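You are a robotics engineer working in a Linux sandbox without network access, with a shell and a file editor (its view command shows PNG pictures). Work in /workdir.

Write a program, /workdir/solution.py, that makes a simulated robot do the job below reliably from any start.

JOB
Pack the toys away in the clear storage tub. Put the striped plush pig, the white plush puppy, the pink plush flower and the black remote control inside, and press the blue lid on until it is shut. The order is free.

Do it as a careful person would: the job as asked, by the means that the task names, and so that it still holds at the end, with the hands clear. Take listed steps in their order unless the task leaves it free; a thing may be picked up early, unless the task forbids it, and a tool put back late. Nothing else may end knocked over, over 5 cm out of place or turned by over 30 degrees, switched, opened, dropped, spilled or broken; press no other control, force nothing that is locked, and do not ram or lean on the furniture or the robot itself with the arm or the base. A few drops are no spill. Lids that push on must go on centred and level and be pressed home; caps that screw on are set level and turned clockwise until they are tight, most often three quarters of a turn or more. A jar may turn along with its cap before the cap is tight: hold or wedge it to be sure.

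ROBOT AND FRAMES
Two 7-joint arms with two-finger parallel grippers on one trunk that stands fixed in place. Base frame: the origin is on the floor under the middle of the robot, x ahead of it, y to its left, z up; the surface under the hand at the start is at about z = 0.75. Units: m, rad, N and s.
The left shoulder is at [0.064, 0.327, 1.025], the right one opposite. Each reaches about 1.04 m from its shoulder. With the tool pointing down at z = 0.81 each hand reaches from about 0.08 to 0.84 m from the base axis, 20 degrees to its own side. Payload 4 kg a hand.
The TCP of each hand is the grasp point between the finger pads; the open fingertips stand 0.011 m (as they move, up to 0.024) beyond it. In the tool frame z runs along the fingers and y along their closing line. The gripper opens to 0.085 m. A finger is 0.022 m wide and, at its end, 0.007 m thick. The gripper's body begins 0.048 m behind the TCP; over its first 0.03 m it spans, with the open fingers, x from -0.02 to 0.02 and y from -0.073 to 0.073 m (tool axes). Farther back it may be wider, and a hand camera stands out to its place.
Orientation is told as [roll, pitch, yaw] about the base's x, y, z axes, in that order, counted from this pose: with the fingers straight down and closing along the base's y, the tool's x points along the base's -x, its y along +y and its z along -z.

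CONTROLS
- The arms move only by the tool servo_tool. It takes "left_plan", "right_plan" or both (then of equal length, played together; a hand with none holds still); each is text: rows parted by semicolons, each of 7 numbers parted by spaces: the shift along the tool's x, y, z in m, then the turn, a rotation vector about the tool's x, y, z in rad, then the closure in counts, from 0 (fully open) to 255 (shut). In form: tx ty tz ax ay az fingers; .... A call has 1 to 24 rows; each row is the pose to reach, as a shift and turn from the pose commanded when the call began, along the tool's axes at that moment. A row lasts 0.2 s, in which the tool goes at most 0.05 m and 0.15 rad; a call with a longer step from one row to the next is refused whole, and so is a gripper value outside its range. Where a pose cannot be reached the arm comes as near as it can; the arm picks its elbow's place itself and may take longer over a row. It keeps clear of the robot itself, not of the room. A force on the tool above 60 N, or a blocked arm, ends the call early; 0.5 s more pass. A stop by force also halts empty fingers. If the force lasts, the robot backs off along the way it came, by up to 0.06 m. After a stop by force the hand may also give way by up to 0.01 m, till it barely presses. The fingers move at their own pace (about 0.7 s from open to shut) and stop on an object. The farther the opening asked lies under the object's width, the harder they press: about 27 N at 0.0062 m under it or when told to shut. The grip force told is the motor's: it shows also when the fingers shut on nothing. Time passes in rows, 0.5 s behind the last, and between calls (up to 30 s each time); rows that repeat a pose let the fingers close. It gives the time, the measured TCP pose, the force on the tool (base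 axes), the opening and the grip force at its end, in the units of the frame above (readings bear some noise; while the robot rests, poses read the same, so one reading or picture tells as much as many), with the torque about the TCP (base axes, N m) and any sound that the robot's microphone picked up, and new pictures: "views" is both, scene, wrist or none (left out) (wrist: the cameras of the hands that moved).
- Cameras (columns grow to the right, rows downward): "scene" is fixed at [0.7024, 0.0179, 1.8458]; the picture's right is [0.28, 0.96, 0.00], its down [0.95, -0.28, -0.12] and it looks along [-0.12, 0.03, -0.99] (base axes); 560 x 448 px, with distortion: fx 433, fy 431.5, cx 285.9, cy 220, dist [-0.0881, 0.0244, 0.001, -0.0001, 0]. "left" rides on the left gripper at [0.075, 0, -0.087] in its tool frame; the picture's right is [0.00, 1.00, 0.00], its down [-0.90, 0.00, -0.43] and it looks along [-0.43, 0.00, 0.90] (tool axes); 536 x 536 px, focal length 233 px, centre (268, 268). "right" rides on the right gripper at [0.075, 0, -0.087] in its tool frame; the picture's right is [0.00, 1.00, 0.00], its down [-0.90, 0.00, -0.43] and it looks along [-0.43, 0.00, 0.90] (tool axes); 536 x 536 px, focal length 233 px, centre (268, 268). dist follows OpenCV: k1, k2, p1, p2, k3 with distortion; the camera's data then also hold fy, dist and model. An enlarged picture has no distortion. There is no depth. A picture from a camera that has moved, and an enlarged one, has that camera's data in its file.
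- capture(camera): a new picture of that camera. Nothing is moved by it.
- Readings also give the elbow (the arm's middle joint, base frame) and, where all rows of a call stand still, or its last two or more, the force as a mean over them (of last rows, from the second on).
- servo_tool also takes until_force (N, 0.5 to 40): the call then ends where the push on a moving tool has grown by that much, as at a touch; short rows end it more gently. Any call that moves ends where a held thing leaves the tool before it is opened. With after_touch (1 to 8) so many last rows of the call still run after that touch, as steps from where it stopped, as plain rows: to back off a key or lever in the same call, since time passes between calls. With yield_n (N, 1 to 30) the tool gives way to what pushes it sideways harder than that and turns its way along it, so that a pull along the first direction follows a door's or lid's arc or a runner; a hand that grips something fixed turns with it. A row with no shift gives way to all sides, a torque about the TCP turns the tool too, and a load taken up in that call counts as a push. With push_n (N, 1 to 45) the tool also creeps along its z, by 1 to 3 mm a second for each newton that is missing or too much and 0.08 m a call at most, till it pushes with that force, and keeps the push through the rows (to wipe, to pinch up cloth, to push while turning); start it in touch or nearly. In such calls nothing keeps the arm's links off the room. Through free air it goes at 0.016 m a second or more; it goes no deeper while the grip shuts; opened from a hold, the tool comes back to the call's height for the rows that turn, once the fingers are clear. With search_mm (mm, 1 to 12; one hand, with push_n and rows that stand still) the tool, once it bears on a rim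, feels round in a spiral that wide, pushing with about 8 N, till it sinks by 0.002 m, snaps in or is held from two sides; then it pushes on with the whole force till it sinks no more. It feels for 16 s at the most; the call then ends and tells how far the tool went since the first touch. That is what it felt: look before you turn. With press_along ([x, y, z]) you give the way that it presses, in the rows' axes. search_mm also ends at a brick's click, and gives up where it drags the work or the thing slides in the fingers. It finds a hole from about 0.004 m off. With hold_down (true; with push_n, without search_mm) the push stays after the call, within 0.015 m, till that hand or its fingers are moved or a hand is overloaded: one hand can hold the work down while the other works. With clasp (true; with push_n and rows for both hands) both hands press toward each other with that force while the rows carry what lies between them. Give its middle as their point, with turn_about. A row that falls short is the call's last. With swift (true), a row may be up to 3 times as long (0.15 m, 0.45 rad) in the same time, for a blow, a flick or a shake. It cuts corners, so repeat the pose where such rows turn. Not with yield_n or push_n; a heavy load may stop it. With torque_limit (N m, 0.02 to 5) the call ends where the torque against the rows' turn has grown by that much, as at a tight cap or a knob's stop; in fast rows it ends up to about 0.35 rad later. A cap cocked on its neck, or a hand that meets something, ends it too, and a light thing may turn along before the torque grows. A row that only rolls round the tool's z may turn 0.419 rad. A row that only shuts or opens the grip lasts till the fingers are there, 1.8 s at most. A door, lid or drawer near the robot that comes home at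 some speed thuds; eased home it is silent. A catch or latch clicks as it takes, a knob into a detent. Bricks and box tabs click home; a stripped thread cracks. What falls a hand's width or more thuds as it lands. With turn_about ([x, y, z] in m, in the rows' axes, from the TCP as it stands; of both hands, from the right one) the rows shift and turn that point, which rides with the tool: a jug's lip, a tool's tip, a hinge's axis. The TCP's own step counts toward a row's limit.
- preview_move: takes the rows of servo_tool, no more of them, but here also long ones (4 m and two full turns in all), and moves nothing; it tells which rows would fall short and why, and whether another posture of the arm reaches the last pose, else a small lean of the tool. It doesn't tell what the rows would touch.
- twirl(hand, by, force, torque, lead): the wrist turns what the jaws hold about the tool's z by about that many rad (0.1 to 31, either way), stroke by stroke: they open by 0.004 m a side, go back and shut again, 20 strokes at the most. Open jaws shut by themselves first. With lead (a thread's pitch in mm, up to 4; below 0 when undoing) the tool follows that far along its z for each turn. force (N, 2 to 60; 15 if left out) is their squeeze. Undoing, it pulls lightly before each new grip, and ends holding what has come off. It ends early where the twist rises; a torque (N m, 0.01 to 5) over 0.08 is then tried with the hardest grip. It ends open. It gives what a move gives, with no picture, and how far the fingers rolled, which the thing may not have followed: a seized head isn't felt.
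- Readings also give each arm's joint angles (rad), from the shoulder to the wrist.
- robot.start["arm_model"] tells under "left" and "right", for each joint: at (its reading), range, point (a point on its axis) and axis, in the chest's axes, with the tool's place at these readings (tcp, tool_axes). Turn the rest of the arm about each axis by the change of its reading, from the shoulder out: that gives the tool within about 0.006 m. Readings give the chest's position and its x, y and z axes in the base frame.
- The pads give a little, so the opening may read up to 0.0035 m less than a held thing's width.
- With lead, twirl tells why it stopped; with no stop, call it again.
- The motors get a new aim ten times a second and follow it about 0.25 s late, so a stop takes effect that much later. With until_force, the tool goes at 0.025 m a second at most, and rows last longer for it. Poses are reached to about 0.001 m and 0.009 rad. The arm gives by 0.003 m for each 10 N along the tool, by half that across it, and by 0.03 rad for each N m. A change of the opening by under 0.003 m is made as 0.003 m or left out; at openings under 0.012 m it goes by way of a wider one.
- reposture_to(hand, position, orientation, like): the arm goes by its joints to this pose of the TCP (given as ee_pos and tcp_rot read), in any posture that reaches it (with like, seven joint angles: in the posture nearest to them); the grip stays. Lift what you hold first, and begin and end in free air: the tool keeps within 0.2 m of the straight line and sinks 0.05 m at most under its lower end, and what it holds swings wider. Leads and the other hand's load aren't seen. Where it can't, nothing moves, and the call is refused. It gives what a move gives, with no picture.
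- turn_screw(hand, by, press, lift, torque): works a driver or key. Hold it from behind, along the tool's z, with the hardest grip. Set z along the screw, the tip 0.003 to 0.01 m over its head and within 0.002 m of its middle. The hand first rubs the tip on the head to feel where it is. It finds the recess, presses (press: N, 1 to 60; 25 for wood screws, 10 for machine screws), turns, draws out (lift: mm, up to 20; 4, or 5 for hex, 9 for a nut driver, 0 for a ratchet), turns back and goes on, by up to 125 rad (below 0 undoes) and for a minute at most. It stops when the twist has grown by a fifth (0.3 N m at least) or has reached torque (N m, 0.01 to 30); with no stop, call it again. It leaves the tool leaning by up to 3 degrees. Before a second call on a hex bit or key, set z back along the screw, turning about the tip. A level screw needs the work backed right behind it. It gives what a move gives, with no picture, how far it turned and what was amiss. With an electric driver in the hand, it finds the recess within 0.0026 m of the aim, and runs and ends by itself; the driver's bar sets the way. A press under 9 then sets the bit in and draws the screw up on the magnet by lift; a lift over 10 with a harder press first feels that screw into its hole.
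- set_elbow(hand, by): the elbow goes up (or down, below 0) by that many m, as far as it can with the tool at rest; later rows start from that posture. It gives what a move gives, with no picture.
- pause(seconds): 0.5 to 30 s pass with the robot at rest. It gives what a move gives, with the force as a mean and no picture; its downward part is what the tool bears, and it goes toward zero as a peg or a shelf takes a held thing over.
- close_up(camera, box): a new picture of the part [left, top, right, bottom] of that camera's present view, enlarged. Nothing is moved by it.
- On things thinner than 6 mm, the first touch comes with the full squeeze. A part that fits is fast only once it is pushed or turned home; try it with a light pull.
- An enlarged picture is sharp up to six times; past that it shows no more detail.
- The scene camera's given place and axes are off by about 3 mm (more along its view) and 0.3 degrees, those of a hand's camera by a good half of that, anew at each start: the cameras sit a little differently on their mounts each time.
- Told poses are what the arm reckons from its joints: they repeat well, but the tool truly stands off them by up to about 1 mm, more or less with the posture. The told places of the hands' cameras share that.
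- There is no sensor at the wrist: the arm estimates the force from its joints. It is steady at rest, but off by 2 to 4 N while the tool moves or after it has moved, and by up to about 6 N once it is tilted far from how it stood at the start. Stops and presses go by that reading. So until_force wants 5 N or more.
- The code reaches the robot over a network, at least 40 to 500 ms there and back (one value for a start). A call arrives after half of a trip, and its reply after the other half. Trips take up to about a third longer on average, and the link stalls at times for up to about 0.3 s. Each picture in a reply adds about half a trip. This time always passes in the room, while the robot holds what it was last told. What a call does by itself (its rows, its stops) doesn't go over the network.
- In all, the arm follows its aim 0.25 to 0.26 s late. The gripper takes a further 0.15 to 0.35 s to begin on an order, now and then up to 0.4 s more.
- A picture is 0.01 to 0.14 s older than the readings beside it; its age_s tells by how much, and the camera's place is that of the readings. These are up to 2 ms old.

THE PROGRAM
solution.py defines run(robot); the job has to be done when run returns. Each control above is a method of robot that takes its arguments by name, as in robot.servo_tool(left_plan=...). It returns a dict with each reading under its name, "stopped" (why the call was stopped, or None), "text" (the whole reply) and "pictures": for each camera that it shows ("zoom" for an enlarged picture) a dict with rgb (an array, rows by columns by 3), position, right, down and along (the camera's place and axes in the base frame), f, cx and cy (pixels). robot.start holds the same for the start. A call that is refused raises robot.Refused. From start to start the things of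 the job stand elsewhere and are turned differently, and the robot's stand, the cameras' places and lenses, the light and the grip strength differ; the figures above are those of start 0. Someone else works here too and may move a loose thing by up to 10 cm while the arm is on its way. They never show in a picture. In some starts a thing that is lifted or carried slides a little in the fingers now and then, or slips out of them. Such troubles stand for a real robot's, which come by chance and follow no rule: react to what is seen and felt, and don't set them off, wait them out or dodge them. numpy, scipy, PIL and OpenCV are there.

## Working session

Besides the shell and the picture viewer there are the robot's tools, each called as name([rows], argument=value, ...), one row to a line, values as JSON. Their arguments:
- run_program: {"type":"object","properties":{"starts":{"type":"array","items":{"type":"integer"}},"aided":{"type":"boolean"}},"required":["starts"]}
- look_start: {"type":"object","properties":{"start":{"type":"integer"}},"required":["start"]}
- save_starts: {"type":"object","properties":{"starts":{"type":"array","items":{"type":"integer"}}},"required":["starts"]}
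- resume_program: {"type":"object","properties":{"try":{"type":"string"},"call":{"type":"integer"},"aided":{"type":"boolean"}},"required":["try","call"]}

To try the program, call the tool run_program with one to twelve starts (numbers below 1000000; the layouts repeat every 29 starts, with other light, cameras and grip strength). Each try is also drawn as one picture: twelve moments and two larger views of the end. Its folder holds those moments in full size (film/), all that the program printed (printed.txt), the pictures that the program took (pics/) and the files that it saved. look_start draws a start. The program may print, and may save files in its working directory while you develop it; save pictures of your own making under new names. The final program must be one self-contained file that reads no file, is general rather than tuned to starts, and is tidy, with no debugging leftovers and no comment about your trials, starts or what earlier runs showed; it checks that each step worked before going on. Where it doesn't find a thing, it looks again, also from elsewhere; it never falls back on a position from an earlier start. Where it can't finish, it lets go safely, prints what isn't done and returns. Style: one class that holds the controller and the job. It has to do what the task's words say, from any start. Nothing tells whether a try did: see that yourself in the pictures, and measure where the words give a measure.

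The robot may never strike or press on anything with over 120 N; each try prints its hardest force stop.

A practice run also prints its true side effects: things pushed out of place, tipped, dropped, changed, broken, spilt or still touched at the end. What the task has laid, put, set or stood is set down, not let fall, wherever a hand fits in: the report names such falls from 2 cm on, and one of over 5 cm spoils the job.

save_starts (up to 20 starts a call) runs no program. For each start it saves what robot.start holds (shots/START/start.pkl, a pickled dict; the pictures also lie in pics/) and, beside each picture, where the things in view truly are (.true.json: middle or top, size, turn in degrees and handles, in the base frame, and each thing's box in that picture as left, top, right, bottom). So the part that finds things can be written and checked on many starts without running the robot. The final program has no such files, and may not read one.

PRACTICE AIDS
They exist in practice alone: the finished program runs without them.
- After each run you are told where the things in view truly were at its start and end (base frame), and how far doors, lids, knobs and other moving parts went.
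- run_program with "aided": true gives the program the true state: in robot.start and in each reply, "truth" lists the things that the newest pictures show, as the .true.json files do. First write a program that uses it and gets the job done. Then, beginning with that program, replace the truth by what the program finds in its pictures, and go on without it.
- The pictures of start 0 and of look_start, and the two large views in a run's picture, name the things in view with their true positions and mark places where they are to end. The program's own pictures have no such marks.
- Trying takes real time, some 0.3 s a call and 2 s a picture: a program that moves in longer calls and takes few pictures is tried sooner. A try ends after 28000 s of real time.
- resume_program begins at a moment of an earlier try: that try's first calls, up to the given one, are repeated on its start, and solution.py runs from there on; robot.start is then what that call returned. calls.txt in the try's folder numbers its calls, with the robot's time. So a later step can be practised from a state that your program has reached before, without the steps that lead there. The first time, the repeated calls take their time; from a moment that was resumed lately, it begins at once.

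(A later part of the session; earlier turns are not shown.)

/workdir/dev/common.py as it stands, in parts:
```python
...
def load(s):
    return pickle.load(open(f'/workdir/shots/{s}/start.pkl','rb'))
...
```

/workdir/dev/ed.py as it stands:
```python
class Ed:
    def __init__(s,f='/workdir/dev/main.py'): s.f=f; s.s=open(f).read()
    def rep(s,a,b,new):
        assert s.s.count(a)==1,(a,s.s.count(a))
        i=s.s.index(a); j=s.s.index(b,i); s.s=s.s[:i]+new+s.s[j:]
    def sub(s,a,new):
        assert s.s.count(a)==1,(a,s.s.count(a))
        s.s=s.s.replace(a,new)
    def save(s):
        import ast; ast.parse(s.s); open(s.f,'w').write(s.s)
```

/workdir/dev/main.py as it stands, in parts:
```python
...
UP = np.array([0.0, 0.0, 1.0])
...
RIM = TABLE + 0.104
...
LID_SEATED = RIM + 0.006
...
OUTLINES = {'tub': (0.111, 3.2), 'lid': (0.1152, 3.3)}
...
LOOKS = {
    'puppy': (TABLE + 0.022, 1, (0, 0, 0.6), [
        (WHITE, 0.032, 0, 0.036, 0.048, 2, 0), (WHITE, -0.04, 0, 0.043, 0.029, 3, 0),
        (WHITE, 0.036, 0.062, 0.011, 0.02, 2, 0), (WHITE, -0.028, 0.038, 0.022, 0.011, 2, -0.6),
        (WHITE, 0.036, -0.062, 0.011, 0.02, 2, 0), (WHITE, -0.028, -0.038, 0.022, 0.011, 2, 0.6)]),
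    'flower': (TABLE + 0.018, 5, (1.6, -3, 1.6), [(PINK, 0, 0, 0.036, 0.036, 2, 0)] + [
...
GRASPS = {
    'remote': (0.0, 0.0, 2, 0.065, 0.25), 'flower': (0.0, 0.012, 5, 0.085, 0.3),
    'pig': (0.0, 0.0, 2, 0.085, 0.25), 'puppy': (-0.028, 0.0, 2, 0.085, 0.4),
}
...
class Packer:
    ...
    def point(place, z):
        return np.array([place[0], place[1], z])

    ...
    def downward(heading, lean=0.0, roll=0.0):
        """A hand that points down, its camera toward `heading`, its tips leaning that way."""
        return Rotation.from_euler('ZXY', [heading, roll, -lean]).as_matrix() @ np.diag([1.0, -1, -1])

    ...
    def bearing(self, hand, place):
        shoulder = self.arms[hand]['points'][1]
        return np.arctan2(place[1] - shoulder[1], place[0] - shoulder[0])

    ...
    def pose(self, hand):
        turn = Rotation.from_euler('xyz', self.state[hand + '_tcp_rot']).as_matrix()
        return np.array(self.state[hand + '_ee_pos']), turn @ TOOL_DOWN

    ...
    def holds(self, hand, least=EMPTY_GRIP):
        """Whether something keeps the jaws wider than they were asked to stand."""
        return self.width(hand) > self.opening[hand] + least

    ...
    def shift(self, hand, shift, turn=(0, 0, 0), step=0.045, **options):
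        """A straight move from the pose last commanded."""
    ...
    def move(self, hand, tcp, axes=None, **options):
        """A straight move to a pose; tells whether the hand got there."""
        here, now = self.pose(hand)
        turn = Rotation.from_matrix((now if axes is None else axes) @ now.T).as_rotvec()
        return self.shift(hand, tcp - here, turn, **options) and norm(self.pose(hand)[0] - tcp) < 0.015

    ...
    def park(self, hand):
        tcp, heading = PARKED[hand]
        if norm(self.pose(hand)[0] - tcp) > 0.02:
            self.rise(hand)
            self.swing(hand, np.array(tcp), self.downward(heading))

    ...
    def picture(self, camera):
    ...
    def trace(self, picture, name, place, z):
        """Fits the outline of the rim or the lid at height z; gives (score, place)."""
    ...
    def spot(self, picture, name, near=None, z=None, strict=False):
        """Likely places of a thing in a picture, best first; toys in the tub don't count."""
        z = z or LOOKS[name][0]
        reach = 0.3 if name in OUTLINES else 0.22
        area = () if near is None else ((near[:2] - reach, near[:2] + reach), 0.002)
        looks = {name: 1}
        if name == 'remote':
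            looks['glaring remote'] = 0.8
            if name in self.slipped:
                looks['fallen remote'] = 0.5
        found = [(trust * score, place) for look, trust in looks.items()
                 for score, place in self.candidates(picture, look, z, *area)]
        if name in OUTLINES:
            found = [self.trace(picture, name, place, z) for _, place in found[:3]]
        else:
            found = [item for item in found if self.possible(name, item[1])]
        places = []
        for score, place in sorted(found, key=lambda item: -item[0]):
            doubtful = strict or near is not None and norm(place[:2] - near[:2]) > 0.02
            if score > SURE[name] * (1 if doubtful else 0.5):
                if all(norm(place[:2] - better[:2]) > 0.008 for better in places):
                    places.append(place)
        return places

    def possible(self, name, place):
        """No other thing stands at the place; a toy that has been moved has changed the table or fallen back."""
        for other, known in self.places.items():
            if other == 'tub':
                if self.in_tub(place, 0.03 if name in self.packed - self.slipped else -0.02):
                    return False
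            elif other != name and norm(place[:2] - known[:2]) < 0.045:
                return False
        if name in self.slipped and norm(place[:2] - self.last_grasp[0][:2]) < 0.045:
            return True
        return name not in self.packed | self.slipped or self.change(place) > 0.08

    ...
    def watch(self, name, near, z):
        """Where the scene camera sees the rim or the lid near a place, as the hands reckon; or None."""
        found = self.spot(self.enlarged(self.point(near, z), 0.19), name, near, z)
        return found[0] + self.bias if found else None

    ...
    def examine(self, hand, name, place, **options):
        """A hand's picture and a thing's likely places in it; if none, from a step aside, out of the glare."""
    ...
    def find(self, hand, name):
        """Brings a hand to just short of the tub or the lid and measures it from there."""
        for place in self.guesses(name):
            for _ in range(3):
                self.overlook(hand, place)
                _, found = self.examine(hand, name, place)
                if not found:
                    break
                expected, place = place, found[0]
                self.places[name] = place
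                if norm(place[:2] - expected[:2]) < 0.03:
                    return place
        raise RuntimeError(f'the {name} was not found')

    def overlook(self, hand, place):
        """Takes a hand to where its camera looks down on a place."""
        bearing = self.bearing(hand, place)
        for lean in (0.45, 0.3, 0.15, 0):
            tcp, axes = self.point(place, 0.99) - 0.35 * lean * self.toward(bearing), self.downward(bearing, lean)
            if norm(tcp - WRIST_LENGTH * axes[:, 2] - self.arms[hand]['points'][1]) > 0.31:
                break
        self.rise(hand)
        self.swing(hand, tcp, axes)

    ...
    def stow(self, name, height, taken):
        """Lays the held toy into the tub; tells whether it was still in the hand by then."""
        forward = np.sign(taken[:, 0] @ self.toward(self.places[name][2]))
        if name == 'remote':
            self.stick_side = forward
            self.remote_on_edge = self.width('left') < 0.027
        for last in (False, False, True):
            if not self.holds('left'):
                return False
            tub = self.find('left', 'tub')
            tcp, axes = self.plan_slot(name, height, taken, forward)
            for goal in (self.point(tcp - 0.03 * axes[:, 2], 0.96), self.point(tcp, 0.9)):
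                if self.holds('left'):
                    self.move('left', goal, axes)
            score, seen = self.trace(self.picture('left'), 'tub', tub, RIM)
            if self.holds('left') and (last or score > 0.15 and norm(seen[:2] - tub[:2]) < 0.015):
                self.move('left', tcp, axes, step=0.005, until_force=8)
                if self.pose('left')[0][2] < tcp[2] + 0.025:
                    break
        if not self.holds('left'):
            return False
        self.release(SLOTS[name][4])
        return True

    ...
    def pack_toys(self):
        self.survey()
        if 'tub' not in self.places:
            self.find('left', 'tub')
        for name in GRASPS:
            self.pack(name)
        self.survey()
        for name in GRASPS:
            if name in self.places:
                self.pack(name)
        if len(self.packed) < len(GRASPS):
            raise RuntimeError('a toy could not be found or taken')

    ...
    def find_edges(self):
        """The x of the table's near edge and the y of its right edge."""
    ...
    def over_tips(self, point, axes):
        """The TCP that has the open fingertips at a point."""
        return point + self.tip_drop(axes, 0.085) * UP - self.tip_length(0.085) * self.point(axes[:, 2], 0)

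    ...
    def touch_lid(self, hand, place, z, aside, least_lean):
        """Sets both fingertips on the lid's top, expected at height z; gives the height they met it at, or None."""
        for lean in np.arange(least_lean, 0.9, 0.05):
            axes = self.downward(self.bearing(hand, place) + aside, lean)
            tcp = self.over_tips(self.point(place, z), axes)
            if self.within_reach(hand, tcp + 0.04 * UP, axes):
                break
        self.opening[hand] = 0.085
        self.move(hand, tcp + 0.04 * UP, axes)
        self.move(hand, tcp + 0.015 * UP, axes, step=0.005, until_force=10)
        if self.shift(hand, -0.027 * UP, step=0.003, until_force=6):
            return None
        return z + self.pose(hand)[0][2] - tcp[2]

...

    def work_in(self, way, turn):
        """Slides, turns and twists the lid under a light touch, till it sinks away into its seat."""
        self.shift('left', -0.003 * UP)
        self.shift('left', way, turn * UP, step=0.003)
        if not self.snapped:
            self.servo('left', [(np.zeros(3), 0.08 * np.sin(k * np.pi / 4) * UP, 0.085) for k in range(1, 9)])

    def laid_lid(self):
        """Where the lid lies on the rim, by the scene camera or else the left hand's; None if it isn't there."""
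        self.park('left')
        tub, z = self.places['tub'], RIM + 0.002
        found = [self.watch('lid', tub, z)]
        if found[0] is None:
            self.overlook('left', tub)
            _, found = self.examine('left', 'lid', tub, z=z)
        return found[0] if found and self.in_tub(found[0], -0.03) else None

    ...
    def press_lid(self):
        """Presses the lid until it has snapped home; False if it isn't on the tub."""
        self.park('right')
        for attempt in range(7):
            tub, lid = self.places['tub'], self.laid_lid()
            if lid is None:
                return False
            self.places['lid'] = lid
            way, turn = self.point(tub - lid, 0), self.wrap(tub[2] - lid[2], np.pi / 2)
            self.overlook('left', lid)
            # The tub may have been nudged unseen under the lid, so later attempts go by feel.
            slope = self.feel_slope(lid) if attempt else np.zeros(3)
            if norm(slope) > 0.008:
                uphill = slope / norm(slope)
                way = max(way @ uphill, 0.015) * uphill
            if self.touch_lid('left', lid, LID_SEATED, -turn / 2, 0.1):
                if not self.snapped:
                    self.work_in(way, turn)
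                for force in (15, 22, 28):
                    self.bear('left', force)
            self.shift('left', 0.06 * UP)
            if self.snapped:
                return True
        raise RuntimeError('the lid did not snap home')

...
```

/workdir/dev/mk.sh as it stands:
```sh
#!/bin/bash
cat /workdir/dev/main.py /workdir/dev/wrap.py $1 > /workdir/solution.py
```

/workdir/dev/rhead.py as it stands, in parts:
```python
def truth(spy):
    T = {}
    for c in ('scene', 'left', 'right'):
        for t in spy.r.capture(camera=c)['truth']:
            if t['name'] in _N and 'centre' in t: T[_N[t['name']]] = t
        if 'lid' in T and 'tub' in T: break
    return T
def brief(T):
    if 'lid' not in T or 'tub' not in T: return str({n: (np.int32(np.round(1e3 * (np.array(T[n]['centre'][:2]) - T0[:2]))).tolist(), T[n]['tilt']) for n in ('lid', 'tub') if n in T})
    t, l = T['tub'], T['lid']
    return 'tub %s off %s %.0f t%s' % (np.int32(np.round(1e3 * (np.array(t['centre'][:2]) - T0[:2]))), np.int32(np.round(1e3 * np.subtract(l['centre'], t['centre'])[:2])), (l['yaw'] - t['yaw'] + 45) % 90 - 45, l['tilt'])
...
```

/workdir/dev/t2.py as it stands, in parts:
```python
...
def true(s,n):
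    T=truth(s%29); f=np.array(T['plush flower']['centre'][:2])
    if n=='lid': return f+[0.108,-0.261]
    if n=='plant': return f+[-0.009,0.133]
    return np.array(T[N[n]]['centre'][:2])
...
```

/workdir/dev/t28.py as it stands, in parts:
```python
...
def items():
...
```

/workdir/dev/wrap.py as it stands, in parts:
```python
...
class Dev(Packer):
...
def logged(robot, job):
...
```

```bash
cd /workdir && cat > dev/e1.py <<'EOF'
from ed import Ed
e = Ed()
e.rep('''    def work_in(self''', '''    def laid_lid(self''', '')
e.sub('''                if not self.snapped:
                    self.work_in(way, turn)
''', '''                if not self.snapped:
                    self.shift('left', -0.003 * UP)
                    self.shift('left', way, turn * UP, step=0.003)
''')
e.sub("way = max(way @ uphill, 0.015) * uphill", "way = max(way @ uphill, 0.02) * uphill")
e.sub('''        """Presses the lid until it has snapped home; False if it isn't on the tub."""''',
      '''        """Slides the lid into its seat under a light touch and presses it home; False if it isn't on the tub."""''')
e.sub('''            self.places['lid'] = lid
            way, turn''', '''            self.places['lid'] = lid
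            way, turn''')
# 2: the scene camera measures the tub while a toy is held
e.sub('''                _, found = self.examine(hand, name, place)
                if not found:
                    break
                expected''', '''                # A held toy hides much from the hand's camera.
                seen = self.watch(name, place, LOOKS[name][0]) if self.holds(hand) else None
                found = self.examine(hand, name, place)[1] if seen is None else [seen]
                if not found:
                    break
                expected''')
e.sub('''    def overlook(self, hand, place):''', '''    def gauge_tub(self):
        """Measures the tub with the left hand's camera and notes by how much the scene camera is off there."""
        tub = self.find('left', 'tub')
        self.park('left')
        rim = self.watch('tub', tub, RIM)
        if rim is not None and norm(rim[:2] - tub[:2]) < 0.02:
            self.bias += self.point(tub - rim, 0)

    def overlook(self, hand, place):''')
e.sub('''        if 'tub' not in self.places:
            self.find('left', 'tub')
        for name in GRASPS:''', '''        self.gauge_tub()
        for name in GRASPS:''')
e.sub('''        tub = self.find('left', 'tub')
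        self.park('left')
        rim = self.watch('tub', tub, RIM)
        self.bias = np.zeros(3) if rim is None else self.point(tub - rim, 0)
        self.find_edges()''', '''        self.gauge_tub()
        self.find_edges()''')
e.sub('''            found = [self.trace(picture, name, place, z) for _, place in found[:3]]
        else:
            found = [item for item in found if self.possible(name, item[1])]
''', '''            starts = [place for _, place in found[:3]] + ([] if near is None else [near])
            found = [self.trace(picture, name, place, z) for place in starts]
        found = [item for item in found if self.possible(name, item[1])]
''')
e.sub('''        for other, known in self.places.items():
            if other == 'tub':''', '''        if name in OUTLINES:
            return name == 'lid' or 'lid' not in self.places or norm(place[:2] - self.places['lid'][:2]) > 0.1
        for other, known in self.places.items():
            if other == 'tub':''')
e.save()
EOF
cd dev && python3 e1.py && cd .. && grep -n "places\['lid'\]" dev/main.py
```

```text
478:            return name == 'lid' or 'lid' not in self.places or norm(place[:2] - self.places['lid'][:2]) > 0.1
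814:        if self.touch_lid('right', self.places['lid'], TABLE + LID_THICKNESS, -turn / 2, -0.15):
817:            self.places['lid'] = self.places['lid'] + [*way[:2], turn]
822:        place, ahead = self.places['lid'], np.sign(distance) * np.array([0, 1.0, 0])
832:            self.places['lid'] = place + distance * np.array([0, 1, 0])
864:        place = self.places['lid']
873:            self.places['lid'] = seen
963:            self.places['lid'] = lid
```

```bash
cd /workdir && cat > dev/e1.py <<'EOF'
from ed import Ed
e = Ed()
e.sub('''            self.places['lid'] = lid
            way, turn''', '''            way, turn''')
e.sub('''            starts = [place for _, place in found[:3]] + ([] if near is None else [near])
            found = [self.trace(picture, name, place, z) for place in starts]
''', '''            found = [self.trace(picture, name, place, z) for _, place in found[:3]]
''')
e.sub("for name in ('tub', 'lid', 'plant',", "for name in ('lid', 'tub', 'plant',")
e.save()
EOF
cd dev && python3 e1.py && cd .. && dev/mk.sh && python3 - <<'EOF'
import json, glob
for s in range(29):
    f = glob.glob(f'/workdir/shots/{s}/pics/*scene*.true.json')
    if not f: print(s, 'none'); continue
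    T = json.load(open(f[0])); T = T if isinstance(T, list) else T.get('things', T)
    print(s, [t['centre'][:2] for t in T if t['name'] == 'storage tub' and 'centre' in t], end='; ')
EOF
```

```text
0 [[0.82, 0.31]]; 1 [[0.728, 0.341]]; 2 [[0.612, 0.297]]; 3 [[0.677, 0.37]]; 4 [[0.595, 0.482]]; 5 [[0.539, 0.351]]; 6 [[0.617, 0.409]]; 7 [[0.589, 0.372]]; 8 [[0.698, 0.371]]; 9 [[0.756, 0.496]]; 10 [[0.792, 0.284]]; 11 [[0.61, 0.368]]; 12 [[0.636, 0.429]]; 13 [[0.643, 0.338]]; 14 [[0.681, 0.457]]; 15 [[0.528, 0.325]]; 16 [[0.702, 0.309]]; 17 [[0.685, 0.509]]; 18 [[0.61, 0.406]]; 19 [[0.563, 0.36]]; 20 none
21 none
22 none
23 none
24 none
25 none
26 [[0.583, 0.371]]; 27 none
28 none
```

run_program(starts=[22,24,15,0,17,25], aided=true)

```text
start 22: the program ran to its end; ended at 304 s after 143 calls; force stops 0; side effects: none; picture: runs/105_start22/film.png
truly, at the start (base frame, m): remote control middle [0.544, 0.298, 0.761], turned 84.0 degrees; storage tub top [0.814, 0.373, 0.753], turned 7.0 degrees; striped plush pig middle [0.4, -0.054, 0.776]; storage tub middle [0.814, 0.373, 0.802], turned 7.0 degrees; plush puppy middle [0.74, 0.131, 0.768]; plush flower middle [0.592, 0.001, 0.768]; drive stick middle [0.544, 0.342, 0.787], turned to -0.0 degrees (shut 0.0, open 25.0); artificial plant middle [0.583, 0.134, 0.781], turned -129.0 degrees
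truly, at the end (base frame, m): remote control middle [0.818, 0.322, 0.764], turned -179.0 degrees; striped plush pig middle [0.869, 0.358, 0.795]; storage tub middle [0.815, 0.373, 0.802], turned 7.0 degrees; plush puppy middle [0.845, 0.4, 0.811]; plush flower middle [0.811, 0.396, 0.77]
truly, parts that move: drive stick turns from 0 (shut) to 25 (open) degrees: -0 at the start, -0.1 to -0 on the way, 0 at the end; front wheels turns from 0 (shut) to 360 (open) degrees: 6 at the start, 6 to 6 on the way, 6 at the end; rear wheels turns from 0 (shut) to 360 (open) degrees: 0 at the start, 0 to 0 on the way, 0 at the end; light button slides from 0 (shut) to 3 (open) mm: -0 at the start, -0 to -0 on the way, -0 at the end; car power switch slides from 0 (shut) to 6 (open) mm: 0 at the start, 0 to 0 on the way, 0 at the end; clear pencil case lid turns from 0 (shut) to 115 (open) degrees: -0 at the start, -0 to -0 on the way, -0 at the end; blue pencil case lid turns from 0 (shut) to 115 (open) degrees: -0 at the start, -0 to -0 on the way, -0 at the end; pink box lid turns from 0 (shut) to 115 (open) degrees: -0 at the start, -0 to -0 on the way, -0 at the end
picks 4 surveys 2 stowlooks 6 drags 1 pushes 1 presses 1 takes 1 stick 0 refused 0 lost 0 short 0 | The toys are in the tub and the lid is shut.

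start 24: the program ran to its end; ended at 332 s after 158 calls; force stops 0; side effects: none; picture: runs/105_start24/film.png
truly, at the start (base frame, m): remote control middle [0.288, 0.283, 0.761], turned 98.0 degrees; storage tub top [0.71, 0.384, 0.753], turned -107.0 degrees; striped plush pig middle [0.45, -0.104, 0.776]; storage tub middle [0.71, 0.384, 0.802], turned -107.0 degrees; plush puppy middle [0.79, 0.081, 0.768]; plush flower middle [0.642, -0.049, 0.768]; artificial plant middle [0.633, 0.084, 0.781], turned -129.0 degrees; drive stick middle [0.278, 0.326, 0.787], turned to -0.0 degrees (shut 0.0, open 25.0); light button middle [0.311, 0.25, 0.764], slid to -0.0 (shut 0.0, open 0.003)
truly, at the end (base frame, m): remote control middle [0.691, 0.341, 0.768], turned -18.0 degrees; striped plush pig middle [0.675, 0.323, 0.808]; storage tub middle [0.711, 0.384, 0.802], turned -107.0 degrees; plush puppy middle [0.728, 0.39, 0.8]; plush flower middle [0.717, 0.41, 0.77]
truly, parts that move: drive stick turns from 0 (shut) to 25 (open) degrees: -0 at the start, -0.1 to 0.2 on the way, 0 at the end; light button slides from 0 (shut) to 3 (open) mm: -0 at the start, -0 to 0.3 on the way, -0 at the end; front wheels turns from 0 (shut) to 360 (open) degrees: 6 at the start, 6 to 6 on the way, 6 at the end; rear wheels turns from 0 (shut) to 360 (open) degrees: 0 at the start, 0 to 0 on the way, 0 at the end; clear pencil case lid turns from 0 (shut) to 115 (open) degrees: -0 at the start, -0 to -0 on the way, -0 at the end; blue pencil case lid turns from 0 (shut) to 115 (open) degrees: -0 at the start, -0 to -0 on the way, -0 at the end; car power switch slides from 0 (shut) to 6 (open) mm: 0 at the start, 0 to 0 on the way,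 0 at the end; pink box lid turns from 0 (shut) to 115 (open) degrees: -0 at the start, -0 to -0 on the way, -0 at the end
picks 5 surveys 3 stowlooks 6 drags 1 pushes 1 presses 1 takes 1 stick 0 refused 0 lost 1 short 0 | The toys are in the tub and the lid is shut.

start 15: the program ran to its end; ended at 290 s after 143 calls; force stops 0; side effects: none; picture: runs/105_start15/film.png
truly, at the start (base frame, m): remote control middle [0.208, -0.013, 0.761], turned 72.0 degrees; storage tub top [0.528, 0.325, 0.753], turned -16.0 degrees; striped plush pig middle [0.4, -0.154, 0.776]; storage tub middle [0.528, 0.325, 0.802], turned -16.0 degrees; plush puppy middle [0.74, 0.031, 0.768]; plush flower middle [0.592, -0.099, 0.768]; drive stick middle [0.218, 0.03, 0.787], turned to -0.0 degrees (shut 0.0, open 25.0); light button middle [0.214, -0.053, 0.764], slid to -0.0 (shut 0.0, open 0.003)
truly, at the end (base frame, m): remote control middle [0.513, 0.285, 0.764], turned 160.0 degrees; striped plush pig middle [0.55, 0.284, 0.802]; storage tub middle [0.529, 0.33, 0.802], turned -16.0 degrees; plush puppy middle [0.558, 0.337, 0.809]; plush flower middle [0.535, 0.357, 0.77]
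truly, parts that move: drive stick turns from 0 (shut) to 25 (open) degrees: -0 at the start, -0 to 0.2 on the way, 0.1 at the end; light button slides from 0 (shut) to 3 (open) mm: -0 at the start, -0 to -0 on the way, -0 at the end; front wheels turns from 0 (shut) to 360 (open) degrees: 6 at the start, 6 to 6 on the way, 6 at the end; rear wheels turns from 0 (shut) to 360 (open) degrees: 0 at the start, 0 to 0 on the way, 0 at the end; clear pencil case lid turns from 0 (shut) to 115 (open) degrees: -0 at the start, -0 to -0 on the way, -0 at the end; blue pencil case lid turns from 0 (shut) to 115 (open) degrees: -0 at the start, -0 to -0 on the way, -0 at the end; pink box lid turns from 0 (shut) to 115 (open) degrees: -0 at the start, -0 to -0 on the way, -0 at the end
picks 4 surveys 2 stowlooks 6 drags 1 pushes 1 presses 1 takes 1 stick 0 refused 0 lost 0 short 0 | The toys are in the tub and the lid is shut.

start 0: the program ran to its end; ended at 302 s after 143 calls; force stops 0; side effects: none; picture: runs/105_start0/film.png
truly, at the start (base frame, m): remote control middle [0.563, 0.327, 0.761], turned -70.0 degrees; storage tub top [0.82, 0.31, 0.753], turned -90.0 degrees; striped plush pig middle [0.5, -0.104, 0.776]; storage tub middle [0.82, 0.31, 0.802], turned -90.0 degrees; plush puppy middle [0.84, 0.081, 0.768]; plush flower middle [0.692, -0.049, 0.768]; drive stick middle [0.582, 0.287, 0.787], turned to -0.0 degrees (shut 0.0, open 25.0); light button middle [0.533, 0.354, 0.764], slid to -0.0 (shut 0.0, open 0.003); artificial plant middle [0.683, 0.084, 0.781], turned -129.0 degrees
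truly, at the end (base frame, m): remote control middle [0.817, 0.262, 0.764], turned -3.0 degrees; striped plush pig middle [0.791, 0.26, 0.802]; storage tub middle [0.821, 0.31, 0.802], turned -90.0 degrees; plush puppy middle [0.842, 0.318, 0.798]; plush flower middle [0.816, 0.336, 0.77]
truly, parts that move: drive stick turns from 0 (shut) to 25 (open) degrees: -0 at the start, -0.2 to -0 on the way, 0 at the end; light button slides from 0 (shut) to 3 (open) mm: -0 at the start, -0 to -0 on the way, -0 at the end; front wheels turns from 0 (shut) to 360 (open) degrees: 6 at the start, 6 to 6 on the way, 6 at the end; rear wheels turns from 0 (shut) to 360 (open) degrees: 0 at the start, 0 to 0 on the way, 0 at the end; clear pencil case lid turns from 0 (shut) to 115 (open) degrees: -0 at the start, -0 to -0 on the way, -0 at the end; blue pencil case lid turns from 0 (shut) to 115 (open) degrees: -0 at the start, -0 to -0 on the way, -0 at the end; pink box lid turns from 0 (shut) to 115 (open) degrees: -0 at the start, -0 to -0 on the way, -0 at the end
picks 4 surveys 2 stowlooks 6 drags 1 pushes 1 presses 1 takes 1 stick 0 refused 0 lost 0 short 0 | The toys are in the tub and the lid is shut.

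start 17: the program ran to its end; ended at 350 s after 143 calls; force stops 0; side effects: none; picture: runs/105_start17/film.png
truly, at the start (base frame, m): remote control middle [0.322, -0.014, 0.761], turned 114.0 degrees; storage tub top [0.685, 0.509, 0.753], turned 148.0 degrees; striped plush pig middle [0.45, -0.104, 0.776]; storage tub middle [0.685, 0.509, 0.802], turned 148.0 degrees; plush puppy middle [0.79, 0.081, 0.768]; plush flower middle [0.642, -0.049, 0.768]; drive stick middle [0.3, 0.024, 0.787], turned to -0.0 degrees (shut 0.0, open 25.0); light button middle [0.354, -0.039, 0.764], slid to -0.0 (shut 0.0, open 0.003); artificial plant middle [0.633, 0.084, 0.781], turned -129.0 degrees
truly, at the end (base frame, m): remote control middle [0.727, 0.484, 0.764], turned -124.0 degrees; striped plush pig middle [0.733, 0.517, 0.802]; storage tub middle [0.689, 0.51, 0.802], turned 147.0 degrees; plush puppy middle [0.679, 0.527, 0.81]; plush flower middle [0.662, 0.523, 0.77]
truly, parts that move: drive stick turns from 0 (shut) to 25 (open) degrees: -0 at the start, -0.1 to -0 on the way, 0 at the end; light button slides from 0 (shut) to 3 (open) mm: -0 at the start, -0 to -0 on the way, -0 at the end; front wheels turns from 0 (shut) to 360 (open) degrees: 6 at the start, 6 to 6 on the way, 6 at the end; test button slides from 0 (shut) to 3 (open) mm: -0 at the start, -0 to -0 on the way, -0 at the end; rear wheels turns from 0 (shut) to 360 (open) degrees: 0 at the start, 0 to 0 on the way, 0 at the end; car power switch slides from 0 (shut) to 6 (open) mm: 0 at the start, 0 to 0 on the way, 0 at the end; clear pencil case lid turns from 0 (shut) to 115 (open) degrees: -0 at the start, -0 to -0 on the way, -0 at the end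; blue pencil case lid turns from 0 (shut) to 115 (open) degrees: -0 at the start, -0 to -0 on the way, -0 at the end
picks 4 surveys 2 stowlooks 6 drags 1 pushes 1 presses 1 takes 1 stick 0 refused 0 lost 0 short 0 | The toys are in the tub and the lid is shut.

start 25: the program ran to its end; ended at 326 s after 143 calls; force stops 0; side effects: none; picture: runs/105_start25/film.png
truly, at the start (base frame, m): remote control middle [0.291, -0.014, 0.761], turned 154.0 degrees; storage tub top [0.555, 0.261, 0.753], turned -96.0 degrees; striped plush pig middle [0.45, -0.154, 0.776]; storage tub middle [0.555, 0.261, 0.802], turned -96.0 degrees; plush puppy middle [0.79, 0.031, 0.768]; plush flower middle [0.642, -0.099, 0.768]; light button middle [0.331, -0.013, 0.764], slid to -0.0 (shut 0.0, open 0.003); drive stick middle [0.25, 0.002, 0.787], turned to -0.0 degrees (shut 0.0, open 25.0); artificial plant middle [0.633, 0.034, 0.781], turned -129.0 degrees
truly, at the end (base frame, m): remote control middle [0.55, 0.214, 0.764], turned 171.0 degrees; striped plush pig middle [0.585, 0.234, 0.8]; storage tub middle [0.552, 0.263, 0.802], turned -94.0 degrees; plush puppy middle [0.567, 0.281, 0.812]; plush flower middle [0.553, 0.288, 0.77]
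truly, parts that move: light button slides from 0 (shut) to 3 (open) mm: -0 at the start, -0 to -0 on the way, -0 at the end; drive stick turns from 0 (shut) to 25 (open) degrees: -0 at the start, -0 to 0.1 on the way, -0 at the end; front wheels turns from 0 (shut) to 360 (open) degrees: 6 at the start, 6 to 6 on the way, 6 at the end; clear pencil case lid turns from 0 (shut) to 115 (open) degrees: -0 at the start, -0 to -0 on the way, -0 at the end; blue pencil case lid turns from 0 (shut) to 115 (open) degrees: -0 at the start, -0 to -0 on the way, -0 at the end; rear wheels turns from 0 (shut) to 360 (open) degrees: 0 at the start, 0 to 0 on the way, 0 at the end; pink box lid turns from 0 (shut) to 115 (open) degrees: -0 at the start, -0 to -0 on the way, -0 at the end
picks 4 surveys 2 stowlooks 6 drags 1 pushes 1 presses 1 takes 1 stick 0 refused 0 lost 0 short 0 | The toys are in the tub and the lid is shut.
```

```bash
cd /workdir && for s in 22 24 15 0 17 25; do echo "-- $s"; grep -E "watch tub|lowtrc|bear 28" runs/105_start$s/log.txt | sed -E 's/\[[0-9. -]+\] err/err/; s/ tub \[[^]]*\]$//' | tr -s ' ' | tr '\n' ';'; echo; grep -B4 'watch tub' runs/105_start$s/log.txt | grep 'trace tub' | awk '{printf "%s ", $3}'; echo; done
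```

```text
-- 22
 watch tub err mm [-1.2 -8.7] 0.3 deg; watch tub err mm [ 0.7 -1.6] 0.1 deg; lowtrc tub 0.68 err mm [-0.3 -1.7] -0.4 deg; watch tub err mm [ 0.7 -1.7] 0.3 deg; lowtrc tub 0.81 err mm [-0.6 -0.4] -2.0 deg; watch tub err mm [ 0.7 -1.6] 0.9 deg; lowtrc tub 0.63 err mm [ 0.9 -1.9] 1.1 deg; watch tub err mm [ 0.5 -1.4] -0.5 deg; lowtrc tub 0.42 err mm [-0.5 -1.3] -1.1 deg; watch tub err mm [ 0.4 -1.7] 0.3 deg; watch tub err mm [ 0.7 -1.9] 0.2 deg; bear 28 lid [0.814, 0.375, 0.854] -171.0 tub [0.815, 0.373, 0.802] 7.0;
0.88 0.42 0.88 0.84 0.38 0.84 0.89 0.41 0.89 0.82 0.40 0.77 0.88 0.41 0.88 0.42 
-- 24
 watch tub err mm [ 1.6 -1.1] -0.3 deg; watch tub err mm [-0.4 0.5] -0.2 deg; lowtrc tub 0.75 err mm [0.4 1.2] 0.4 deg; watch tub err mm [-0.2 0.4] 0.0 deg; lowtrc tub 0.86 err mm [0.5 1.4] -0.9 deg; watch tub err mm [-0.3 0.4] 0.2 deg; lowtrc tub 0.73 err mm [-0. 1.8] -1.8 deg; watch tub err mm [0.1 0.4] 0.0 deg; lowtrc tub 0.89 err mm [0.8 1.3] 1.1 deg; watch tub err mm [-0.5 0.6] -0.4 deg; watch tub err mm [-0.3 1.1] -0.4 deg; bear 28 lid [0.711, 0.384, 0.856] -110.0 tub [0.711, 0.383, 0.802] -107.0;
0.86 0.79 0.84 0.79 0.75 0.86 0.86 
-- 15
 watch tub err mm [-8.8 -1.7] -0.7 deg; watch tub err mm [ 3. -0.3] -1.0 deg; lowtrc tub 0.64 err mm [ 3.5 -1.9] -2.2 deg; watch tub err mm [ 3.3 -0.6] -0.5 deg; lowtrc tub 0.76 err mm [ 4.5 -1.9] 0.6 deg; watch tub err mm [ 3.1 -0.6] -0.4 deg; lowtrc tub 0.58 err mm [ 3. -1.9] 0.2 deg; watch tub err mm [ 3.1 -0.8] -0.1 deg; lowtrc tub 0.73 err mm [ 5.7 -1.2] 0.7 deg; watch tub err mm [ 3.5 -0.6] -1.3 deg; watch tub err mm [ 3.9 -0.9] -0.3 deg; bear 28 lid [0.53, 0.329, 0.856] -104.0 tub [0.529, 0.33, 0.802] -16.0;
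0.59 0.67 0.66 0.65 0.67 0.60 0.60 
-- 0
 watch tub err mm [6.8 2.7] 0.2 deg; watch tub err mm [-2.3 -3.2] 0.3 deg; lowtrc tub 0.66 err mm [-1.6 -0.8] 1.9 deg; watch tub err mm [-2.1 -3.2] 0.1 deg; lowtrc tub 0.77 err mm [-2.4 -1.9] -1.3 deg; watch tub err mm [-2.1 -3.3] 0.4 deg; lowtrc tub 0.68 err mm [-1.4 -1.2] 1.4 deg; watch tub err mm [-2.4 -3.2] 0.3 deg; lowtrc tub 0.83 err mm [-2.9 -2.2] -0.4 deg; watch tub err mm [-2.3 -3.1] 0.2 deg; watch tub err mm [-1.9 -3.3] 0.2 deg; bear 28 lid [0.822, 0.312, 0.854] -178.0 tub [0.822, 0.31, 0.802] -90.0;
0.86 0.87 0.87 0.83 0.76 0.86 0.86 
-- 17
 watch tub err mm [-9.8 -3.5] -0.3 deg; watch tub err mm [-3.5 -1.9] -0.4 deg; lowtrc tub 0.59 err mm [-1.7 -0.9] -0.3 deg; watch tub err mm [-3.5 -2. ] 0.4 deg; lowtrc tub 0.74 err mm [-1.7 -0.8] -1.0 deg; watch tub err mm [-3.4 -2. ] 0.1 deg; lowtrc tub 0.54 err mm [-1.4 -0.7] -0.4 deg; watch tub err mm [-3.5 -2.1] 0.2 deg; lowtrc tub 0.68 err mm [-2.1 -1.2] -0.1 deg; watch tub err mm [-3.3 -1.8] -0.4 deg; watch tub err mm [-3.5 -1.5] -0.4 deg; bear 28 lid [0.689, 0.509, 0.854] -124.0 tub [0.69, 0.51, 0.802] 147.0;
0.78 0.68 0.68 0.68 0.67 0.79 0.79 
-- 25
 watch tub err mm [ 1.7 -2.1] 0.5 deg; watch tub err mm [-1. -0.5] 0.5 deg; lowtrc tub 0.71 err mm [ 0.1 -0.8] 0.3 deg; watch tub err mm [-1. -0.5] 0.5 deg; lowtrc tub 0.88 err mm [ 0.6 -0.2] -0.1 deg; watch tub err mm [-1. -0.5] 0.5 deg; lowtrc tub 0.62 err mm [ 0.4 -1. ] 0.4 deg; watch tub err mm [-0.9 -0.5] 0.5 deg; lowtrc tub 0.87 err mm [ 0.7 -0.4] 0.7 deg; watch tub err mm [-0.9 -0.5] 0.5 deg; watch tub err mm [-0.9 -0.9] 1.2 deg; bear 28 lid [0.555, 0.261, 0.854] -93.0 tub [0.552, 0.263, 0.802] -94.0;
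0.74 0.74 0.75 0.75 0.75 0.64 0.74 0.74 
```

```bash
cd /workdir && for s in 24 15; do grep -A14 '== slide_lid' runs/105_start$s/log.txt | grep -v 'cand\|trace' | cut -c1-150;  tail -22 runs/105_start$s/log.txt | grep -v 'cand\|trace' | head -14 | cut -c1-170; done; python3 - <<'EOF'
import glob, re, collections
C = collections.Counter()
for f in sorted(glob.glob('/workdir/runs/*/log.txt')):
    s = open(f).read()
    m = re.findall(r'bear 28 lid \[(\S+), (\S+), (\S+)\] (\S+) tub \[(\S+), (\S+), (\S+)\] (\S+)', s)
    if m and '== pick' in s:
        v = [float(x) for x in m[-1]]
        C[v[2], abs(round((v[3] - v[7] + 45) % 90 - 45))] += 1
print(sorted(C.items()))
EOF
```

```text
== slide_lid []
[142] 298s servo r [0.6066, 0.2694, 0.854] w 0.0 F [-0.3, 1.5, -3.2] [0.4 1.4 -0.7 1.5 0.3 -1.2 2.2] e1.09 
    ~ lid [0.694, 0.362, 0.859] -> [0.707, 0.378, 0.857] yaw -110.0 tilt 1 top None
[143] close_up {'camera': 'scene', 'box': [193, 294, 304, 404]} 
    watch lid [0.7064 0.3794 1.2021] err mm [-0.6  1.4] -1.1 deg z 0.857 tilt 1 tub [0.7097 0.3851 1.2669]
[144] 300s servo r [0.6111, 0.2744, 0.8543] w 0.0 F [-0.3, 2.1, -1.8] [0.4 1.4 -0.7 1.5 0.3 -1.1 2.2] e1.09 
    ~ lid [0.707, 0.378, 0.857] -> [0.711, 0.384, 0.856] yaw -110.0 tilt 0 top None
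[145] 301s servo r [0.5917, 0.2519, 0.8548] w 0.0 F [0.0, 2.8, -1.4] [0.4 1.4 -0.7 1.6 0.3 -1.2 2.2] e1.09 
== press_lid []
[146] 302s servo r [0.5907, 0.2513, 0.9692] w 0.0 F [-0.2, 1.7, -2.7] [0.4 1.2 -0.8 1.7 0.1 -1.1 2.2] e1.19 
[147] 312s repos r [0.1997, -0.6495, 1.0994] w 0.0 F [-0.1, 0.4, -1.5] [-1.1 0.1 0.1 1.6 -0.0 1.5 -0.0] e1.44 
[148] close_up {'camera': 'scene', 'box': [193, 294, 304, 404]} 
== press_lid []
[146] 302s servo r [0.5907, 0.2513, 0.9692] w 0.0 F [-0.2, 1.7, -2.7] [0.4 1.2 -0.8 1.7 0.1 -1.1 2.2] e1.19 
[147] 312s repos r [0.1997, -0.6495, 1.0994] w 0.0 F [-0.1, 0.4, -1.5] [-1.1 0.1 0.1 1.6 -0.0 1.5 -0.0] e1.44 
[148] close_up {'camera': 'scene', 'box': [193, 294, 304, 404]} 
    watch lid [0.7096 0.3848 1.2151] err mm [-1.4  0.8] -0.4 deg z 0.856 tilt 0 tub [0.7097 0.3851 1.2669]
[149] 316s repos l [0.5522, 0.3706, 0.9897] w 0.0 F [1.5, -1.1, 0.6] [-0.1 0.2 -0.0 1.9 0.0 0.6 -0.0] e1.43 
[150] 317s servo l [0.7094, 0.385, 0.9125] w 0.0848 F [0.4, -0.9, 1.0]  
[151] 319s servo l [0.7082, 0.3852, 0.8862] w 0.0848 F [1.8, -0.9, 1.8]  
[152] 321s servo l [0.7085, 0.3851, 0.8731] w 0.0852 F [0.7, -1.1, 2.2]  ['heard: snap', 'stopped in row 9 (left hand): TOUCH']
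[153] 323s servo l [0.7088, 0.3851, 0.8729] w 0.0856 F [-2.5, -1.3, 15.1]  
    bear 15 lid [0.711, 0.384, 0.856] -110.0 tub [0.711, 0.383, 0.802] -107.0
[154] 325s servo l [0.7089, 0.3851, 0.8728] w 0.0856 F [-4.8, -1.6, 21.5]  
    bear 22 lid [0.711, 0.384, 0.856] -110.0 tub [0.711, 0.383, 0.802] -107.0
[155] 326s servo l [0.709, 0.3851, 0.8727] w 0.0856 F [-7.1, -1.6, 27.9]  
== slide_lid []
[127] 252s servo r [0.4894, 0.1882, 0.8548] w 0.0 F [-0.4, -0.7, -0.1] [0.1 1.4 -0.7 1.9 0.9 -1.1 2.0] e1.10 
    ~ lid [0.519, 0.302, 0.859] -> [0.526, 0.323, 0.857] yaw -104.0 tilt 2 top None
[128] close_up {'camera': 'scene', 'box': [272, 271, 426, 426]} 
    watch lid [0.53   0.3232 1.3215] err mm [4.  0.2] -0.3 deg z 0.857 tilt 2 tub [0.5329 0.3291 1.2863]
[129] 253s servo r [0.4913, 0.1946, 0.8541] w 0.0 F [0.0, -0.2, -0.1] [0.1 1.4 -0.7 1.9 0.9 -1.1 2.0] e1.10 
    ~ lid [0.526, 0.323, 0.857] -> [0.529, 0.33, 0.856] yaw -104.0 tilt 0 top None
[130] 254s servo r [0.4824, 0.1656, 0.8542] w 0.0 F [-0.6, 0.1, 0.4] [0.1 1.4 -0.7 1.9 0.9 -1.1 2.1] e1.10 
== press_lid []
[131] 256s servo r [0.4823, 0.1652, 0.9706] w 0.0 F [0.1, -0.5, -0.9] [0.0 1.1 -0.8 2.0 0.8 -1.0 2.0] e1.21 
[132] 270s repos r [0.2003, -0.6503, 1.1001] w 0.0 F [0.4, 1.8, -1.0] [-1.2 0.1 -0.1 1.6 0.0 1.5 -0.0] e1.44 
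[133] close_up {'camera': 'scene', 'box': [272, 271, 426, 426]} 
[130] 254s servo r [0.4824, 0.1656, 0.8542] w 0.0 F [-0.6, 0.1, 0.4] [0.1 1.4 -0.7 1.9 0.9 -1.1 2.1] e1.10 
== press_lid []
[131] 256s servo r [0.4823, 0.1652, 0.9706] w 0.0 F [0.1, -0.5, -0.9] [0.0 1.1 -0.8 2.0 0.8 -1.0 2.0] e1.21 
[132] 270s repos r [0.2003, -0.6503, 1.1001] w 0.0 F [0.4, 1.8, -1.0] [-1.2 0.1 -0.1 1.6 0.0 1.5 -0.0] e1.44 
[133] close_up {'camera': 'scene', 'box': [272, 271, 426, 426]} 
    watch lid [0.5327 0.3291 1.3169] err mm [ 3.7 -0.9] -0.5 deg z 0.856 tilt 0 tub [0.5329 0.3291 1.2863]
[134] 273s repos l [0.4282, 0.3281, 0.9896] w 0.0 F [-0.7, 0.5, -1.2] [-0.3 0.0 -0.3 2.1 0.0 0.7 -0.0] e1.44 
[135] 275s servo l [0.5306, 0.3296, 0.9126] w 0.0853 F [-0.9, 0.3, -1.5]  
[136] 277s servo l [0.5317, 0.3286, 0.8873] w 0.0853 F [1.0, 1.5, -1.2]  
[137] 279s servo l [0.5321, 0.3286, 0.8762] w 0.0853 F [1.0, 1.1, 0.2]  ['heard: snap', 'stopped in row 7 (left hand): TOUCH']
[138] 281s servo l [0.5322, 0.3285, 0.8761] w 0.0855 F [-3.0, 1.5, 14.4]  
    bear 15 lid [0.529, 0.329, 0.856] -104.0 tub [0.529, 0.33, 0.802] -16.0
[139] 282s servo l [0.5322, 0.3285, 0.876] w 0.0855 F [-4.0, 1.1, 23.2]  
    bear 22 lid [0.53, 0.329, 0.856] -104.0 tub [0.529, 0.33, 0.802] -16.0
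[((0.854, 0), 20), ((0.854, 1), 25), ((0.854, 2), 10), ((0.854, 3), 3), ((0.856, 2), 7), ((0.856, 3), 6)]
```

```bash
cd /workdir && cat dev/rhead.py > dev/r13.py && cat >> dev/r13.py <<'EOF'
def state(spy, start=26):
    global T0
    st = _pickle.load(open('/workdir/shots/26/start.pkl', 'rb')); now = spy.r.pause(seconds=0.5)
    st.update({k: now[k] for k in ('chest position', 'chest axes')}); spy.start = st
    d = Dev(spy); d.state = now; d.scene = d.picture('scene'); d.packed = set(GRASPS); d.opening = {'left': 0.085, 'right': 0.0}
    T = truth(spy); T0 = np.array([*T['tub']['centre'][:2], np.radians(T['tub']['yaw'])]); d.places['tub'] = T0
    return d
def run(robot):
    out = []
    def job(spy):
        d = state(spy); lid = d.laid_lid(); d.overlook('left', lid); out.append(brief(truth(spy)))
        axes = d.downward(d.bearing('left', lid), 0.1); tcp = d.over_tips(d.point(lid, LID_SEATED), axes)
        d.move('left', tcp + 0.04 * UP, axes); d.move('left', tcp + 0.004 * UP, axes, step=0.005)
        for k in range(16):
            d.shift('left', -0.0005 * UP); out.append('%.1f:%.1f' % (1e3 * (d.pose('left')[0][2] - tcp[2]), d.state['left_contact_force'][2]))
            if d.snapped: break
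        out.append(str(d.snapped))
    logged(robot, job); print(' '.join(out))
EOF
dev/mk.sh /workdir/dev/r13.py
```

```text
(no output)
```

resume_program(try="105_start24", call=147, aided=true)

```text
start 24: the program ran to its end; ended at 333 s after 26 calls; force stops 0; side effects: tub/cap is still touched; picture: runs/106_start24/film.png
truly, at the start (base frame, m): remote control middle [0.288, 0.283, 0.761], turned 98.0 degrees; storage tub top [0.71, 0.384, 0.753], turned -107.0 degrees; striped plush pig middle [0.45, -0.104, 0.776]; storage tub middle [0.71, 0.384, 0.802], turned -107.0 degrees; plush puppy middle [0.79, 0.081, 0.768]; plush flower middle [0.642, -0.049, 0.768]; artificial plant middle [0.633, 0.084, 0.781], turned -129.0 degrees; drive stick middle [0.278, 0.326, 0.787], turned to -0.0 degrees (shut 0.0, open 25.0); light button middle [0.311, 0.25, 0.764], slid to -0.0 (shut 0.0, open 0.003)
truly, at the end (base frame, m): remote control middle [0.691, 0.341, 0.768], turned -18.0 degrees; storage tub top [0.71, 0.383, 0.753], turned -107.0 degrees; striped plush pig middle [0.675, 0.323, 0.808]; storage tub middle [0.71, 0.383, 0.802], turned -107.0 degrees; tub lid middle [0.711, 0.384, 0.856], turned -110.0 degrees; front wheels middle [0.9, 0.496, 0.781], turned to 6.0 degrees (shut 0.0, open 360.0); cover screw middle [0.9, 0.517, 0.79], turned -90.0 degrees; battery cover middle [0.9, 0.544, 0.794], turned -90.0 degrees; radio car middle [0.9, 0.548, 0.773], turned -90.0 degrees; rear wheels middle [0.9, 0.599, 0.788], turned to 0.0 degrees (shut 0.0, open 360.0); artificial plant middle [0.633, 0.084, 0.781], turned -129.0 degrees
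truly, parts that move: drive stick turns from 0 (shut) to 25 (open) degrees: -0 at the start, -0.1 to 0.2 on the way, 0 at the end; light button slides from 0 (shut) to 3 (open) mm: -0 at the start, -0 to 0.3 on the way, -0 at the end; front wheels turns from 0 (shut) to 360 (open) degrees: 6 at the start, 6 to 6 on the way, 6 at the end; rear wheels turns from 0 (shut) to 360 (open) degrees: 0 at the start, 0 to 0 on the way, 0 at the end; clear pencil case lid turns from 0 (shut) to 115 (open) degrees: -0 at the start, -0 to -0 on the way, -0 at the end; blue pencil case lid turns from 0 (shut) to 115 (open) degrees: -0 at the start, -0 to -0 on the way, -0 at the end; test button slides from 0 (shut) to 3 (open) mm: -0 at the start, -0 to -0 on the way, -0 at the end; green box lid turns from 0 (shut) to 115 (open) degrees: -0 at the start, -0 to -0 on the way, -0 at the end
picks 0 surveys 0 stowlooks 0 drags 0 pushes 0 presses 0 takes 0 stick 0 refused 0 lost 0 short 0 | 
tub [0 0] off [1 1] -3 t0 3.6:1.5 2.9:1.3 2.7:1.2 1.6:1.0 1.5:0.9 1.2:2.0 1.2:2.3 1.2:3.5 1.0:4.8 1.0:4.9 0.9:6.2 0.9:6.4 0.9:6.5 0.9:7.8 0.9:7.6 0.9:8.8 False
```

```bash
cd /workdir && cat > dev/e1.py <<'EOF'
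from ed import Ed
e = Ed()
e.sub('''        self.move(hand, tcp + 0.015 * UP, axes, step=0.005, until_force=10)
        if self.shift(hand, -0.027 * UP, step=0.003, until_force=6):
''', '''        self.move(hand, tcp + 0.009 * UP, axes, step=0.005, until_force=10)
        if self.shift(hand, -0.021 * UP, step=0.001, until_force=5):
''')
e.save()
EOF
cd dev && python3 e1.py && cd .. && python3 - <<'EOF'
s = open('/workdir/dev/r13.py').read()
s = s[:s.index('def run(robot):')] + '''def run(robot):
    out = []
    def job(spy):
        d = state(spy); d.overlook('left', T0); T = truth(spy); out.append(brief(T)); d.park('left')
        c = np.array(T['lid']['centre']); d.bias = d.point(c - d.watch('lid', c, RIM + 0.002), 0)
        try: out.append(str(d.press_lid()))
        except RuntimeError as e: out.append(str(e))
        T = truth(spy); out.append(brief(T) + ' z%s' % T['lid']['centre'][2])
    logged(robot, job); print(' | '.join(out))
'''
open('/workdir/dev/r13.py', 'w').write(s)
EOF
dev/mk.sh /workdir/dev/r13.py; grep -n reposture runs/100_start20/calls.txt | tail -3 | cut -c1-120; grep -n reposture runs/104_start21/calls.txt | tail -2 | cut -c1-120
```

```text
101:101 216.6 s reposture_to
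103:103 225.5 s reposture_to
140:140 276.1 s reposture_to
134:134 258.8 s reposture_to
139:139 262.9 s reposture_to
```

resume_program(try="105_start24", call=147, aided=true)

```text
start 24: the program ran to its end; ended at 337 s after 21 calls; force stops 0; side effects: none; picture: runs/107_start24/film.png
truly, at the start (base frame, m): remote control middle [0.288, 0.283, 0.761], turned 98.0 degrees; storage tub top [0.71, 0.384, 0.753], turned -107.0 degrees; striped plush pig middle [0.45, -0.104, 0.776]; storage tub middle [0.71, 0.384, 0.802], turned -107.0 degrees; plush puppy middle [0.79, 0.081, 0.768]; plush flower middle [0.642, -0.049, 0.768]; artificial plant middle [0.633, 0.084, 0.781], turned -129.0 degrees; drive stick middle [0.278, 0.326, 0.787], turned to -0.0 degrees (shut 0.0, open 25.0); light button middle [0.311, 0.25, 0.764], slid to -0.0 (shut 0.0, open 0.003)
truly, at the end (base frame, m): remote control middle [0.691, 0.341, 0.768], turned -18.0 degrees; storage tub top [0.71, 0.383, 0.753], turned -107.0 degrees; striped plush pig middle [0.675, 0.323, 0.808]; storage tub middle [0.71, 0.383, 0.802], turned -107.0 degrees; tub lid middle [0.71, 0.383, 0.854], turned -107.0 degrees; front wheels middle [0.9, 0.496, 0.781], turned to 6.0 degrees (shut 0.0, open 360.0); cover screw middle [0.9, 0.517, 0.79], turned -90.0 degrees; battery cover middle [0.9, 0.544, 0.794], turned -90.0 degrees; radio car middle [0.9, 0.548, 0.773], turned -90.0 degrees; rear wheels middle [0.9, 0.599, 0.788], turned to 0.0 degrees (shut 0.0, open 360.0); artificial plant middle [0.633, 0.084, 0.781], turned -129.0 degrees
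truly, parts that move: drive stick turns from 0 (shut) to 25 (open) degrees: -0 at the start, -0 to -0 on the way, -0 at the end; light button slides from 0 (shut) to 3 (open) mm: -0 at the start, -0 to -0 on the way, -0 at the end; front wheels turns from 0 (shut) to 360 (open) degrees: 6 at the start, 6 to 6 on the way, 6 at the end; rear wheels turns from 0 (shut) to 360 (open) degrees: 0 at the start, 0 to 0 on the way, 0 at the end
picks 0 surveys 0 stowlooks 0 drags 0 pushes 0 presses 1 takes 0 stick 0 refused 0 lost 0 short 0 | 
tub [0 0] off [1 1] -3 t0 | True | tub [0 0] off [0 0] 0 t0 z0.854
```

resume_program(try="105_start15", call=132, aided=true)

```text
start 15: the program ran to its end; ended at 295 s after 21 calls; force stops 0; side effects: none; picture: runs/108_start15/film.png
truly, at the start (base frame, m): remote control middle [0.208, -0.013, 0.761], turned 72.0 degrees; storage tub top [0.528, 0.325, 0.753], turned -16.0 degrees; striped plush pig middle [0.4, -0.154, 0.776]; storage tub middle [0.528, 0.325, 0.802], turned -16.0 degrees; plush puppy middle [0.74, 0.031, 0.768]; plush flower middle [0.592, -0.099, 0.768]; drive stick middle [0.218, 0.03, 0.787], turned to -0.0 degrees (shut 0.0, open 25.0); light button middle [0.214, -0.053, 0.764], slid to -0.0 (shut 0.0, open 0.003)
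truly, at the end (base frame, m): remote control middle [0.513, 0.285, 0.764], turned 160.0 degrees; striped plush pig middle [0.55, 0.284, 0.802]; storage tub middle [0.529, 0.33, 0.802], turned -16.0 degrees; plush puppy middle [0.558, 0.337, 0.809]; plush flower middle [0.535, 0.357, 0.77]; tub lid middle [0.529, 0.33, 0.854], turned -105.0 degrees; artificial plant middle [0.583, 0.034, 0.781], turned -129.0 degrees; radio car middle [0.85, 0.498, 0.773], turned -90.0 degrees
truly, parts that move: drive stick turns from 0 (shut) to 25 (open) degrees: -0 at the start, -0 to 0.2 on the way, 0.2 at the end; light button slides from 0 (shut) to 3 (open) mm: -0 at the start, -0 to -0 on the way, -0 at the end; front wheels turns from 0 (shut) to 360 (open) degrees: 6 at the start, 6 to 6 on the way, 6 at the end; rear wheels turns from 0 (shut) to 360 (open) degrees: 0 at the start, 0 to 0 on the way, 0 at the end; clear pencil case lid turns from 0 (shut) to 115 (open) degrees: -0 at the start, -0 to -0 on the way, -0 at the end; blue pencil case lid turns from 0 (shut) to 115 (open) degrees: -0 at the start, -0 to -0 on the way, -0 at the end; test button slides from 0 (shut) to 3 (open) mm: -0 at the start, -0 to -0 on the way, -0 at the end; pink box lid turns from 0 (shut) to 115 (open) degrees: -0 at the start, -0 to -0 on the way, -0 at the end
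picks 0 surveys 0 stowlooks 0 drags 0 pushes 0 presses 1 takes 0 stick 0 refused 0 lost 0 short 0 | 
tub [0 0] off [0 0] 2 t0 | True | tub [0 0] off [0 0] 1 t0 z0.854
```

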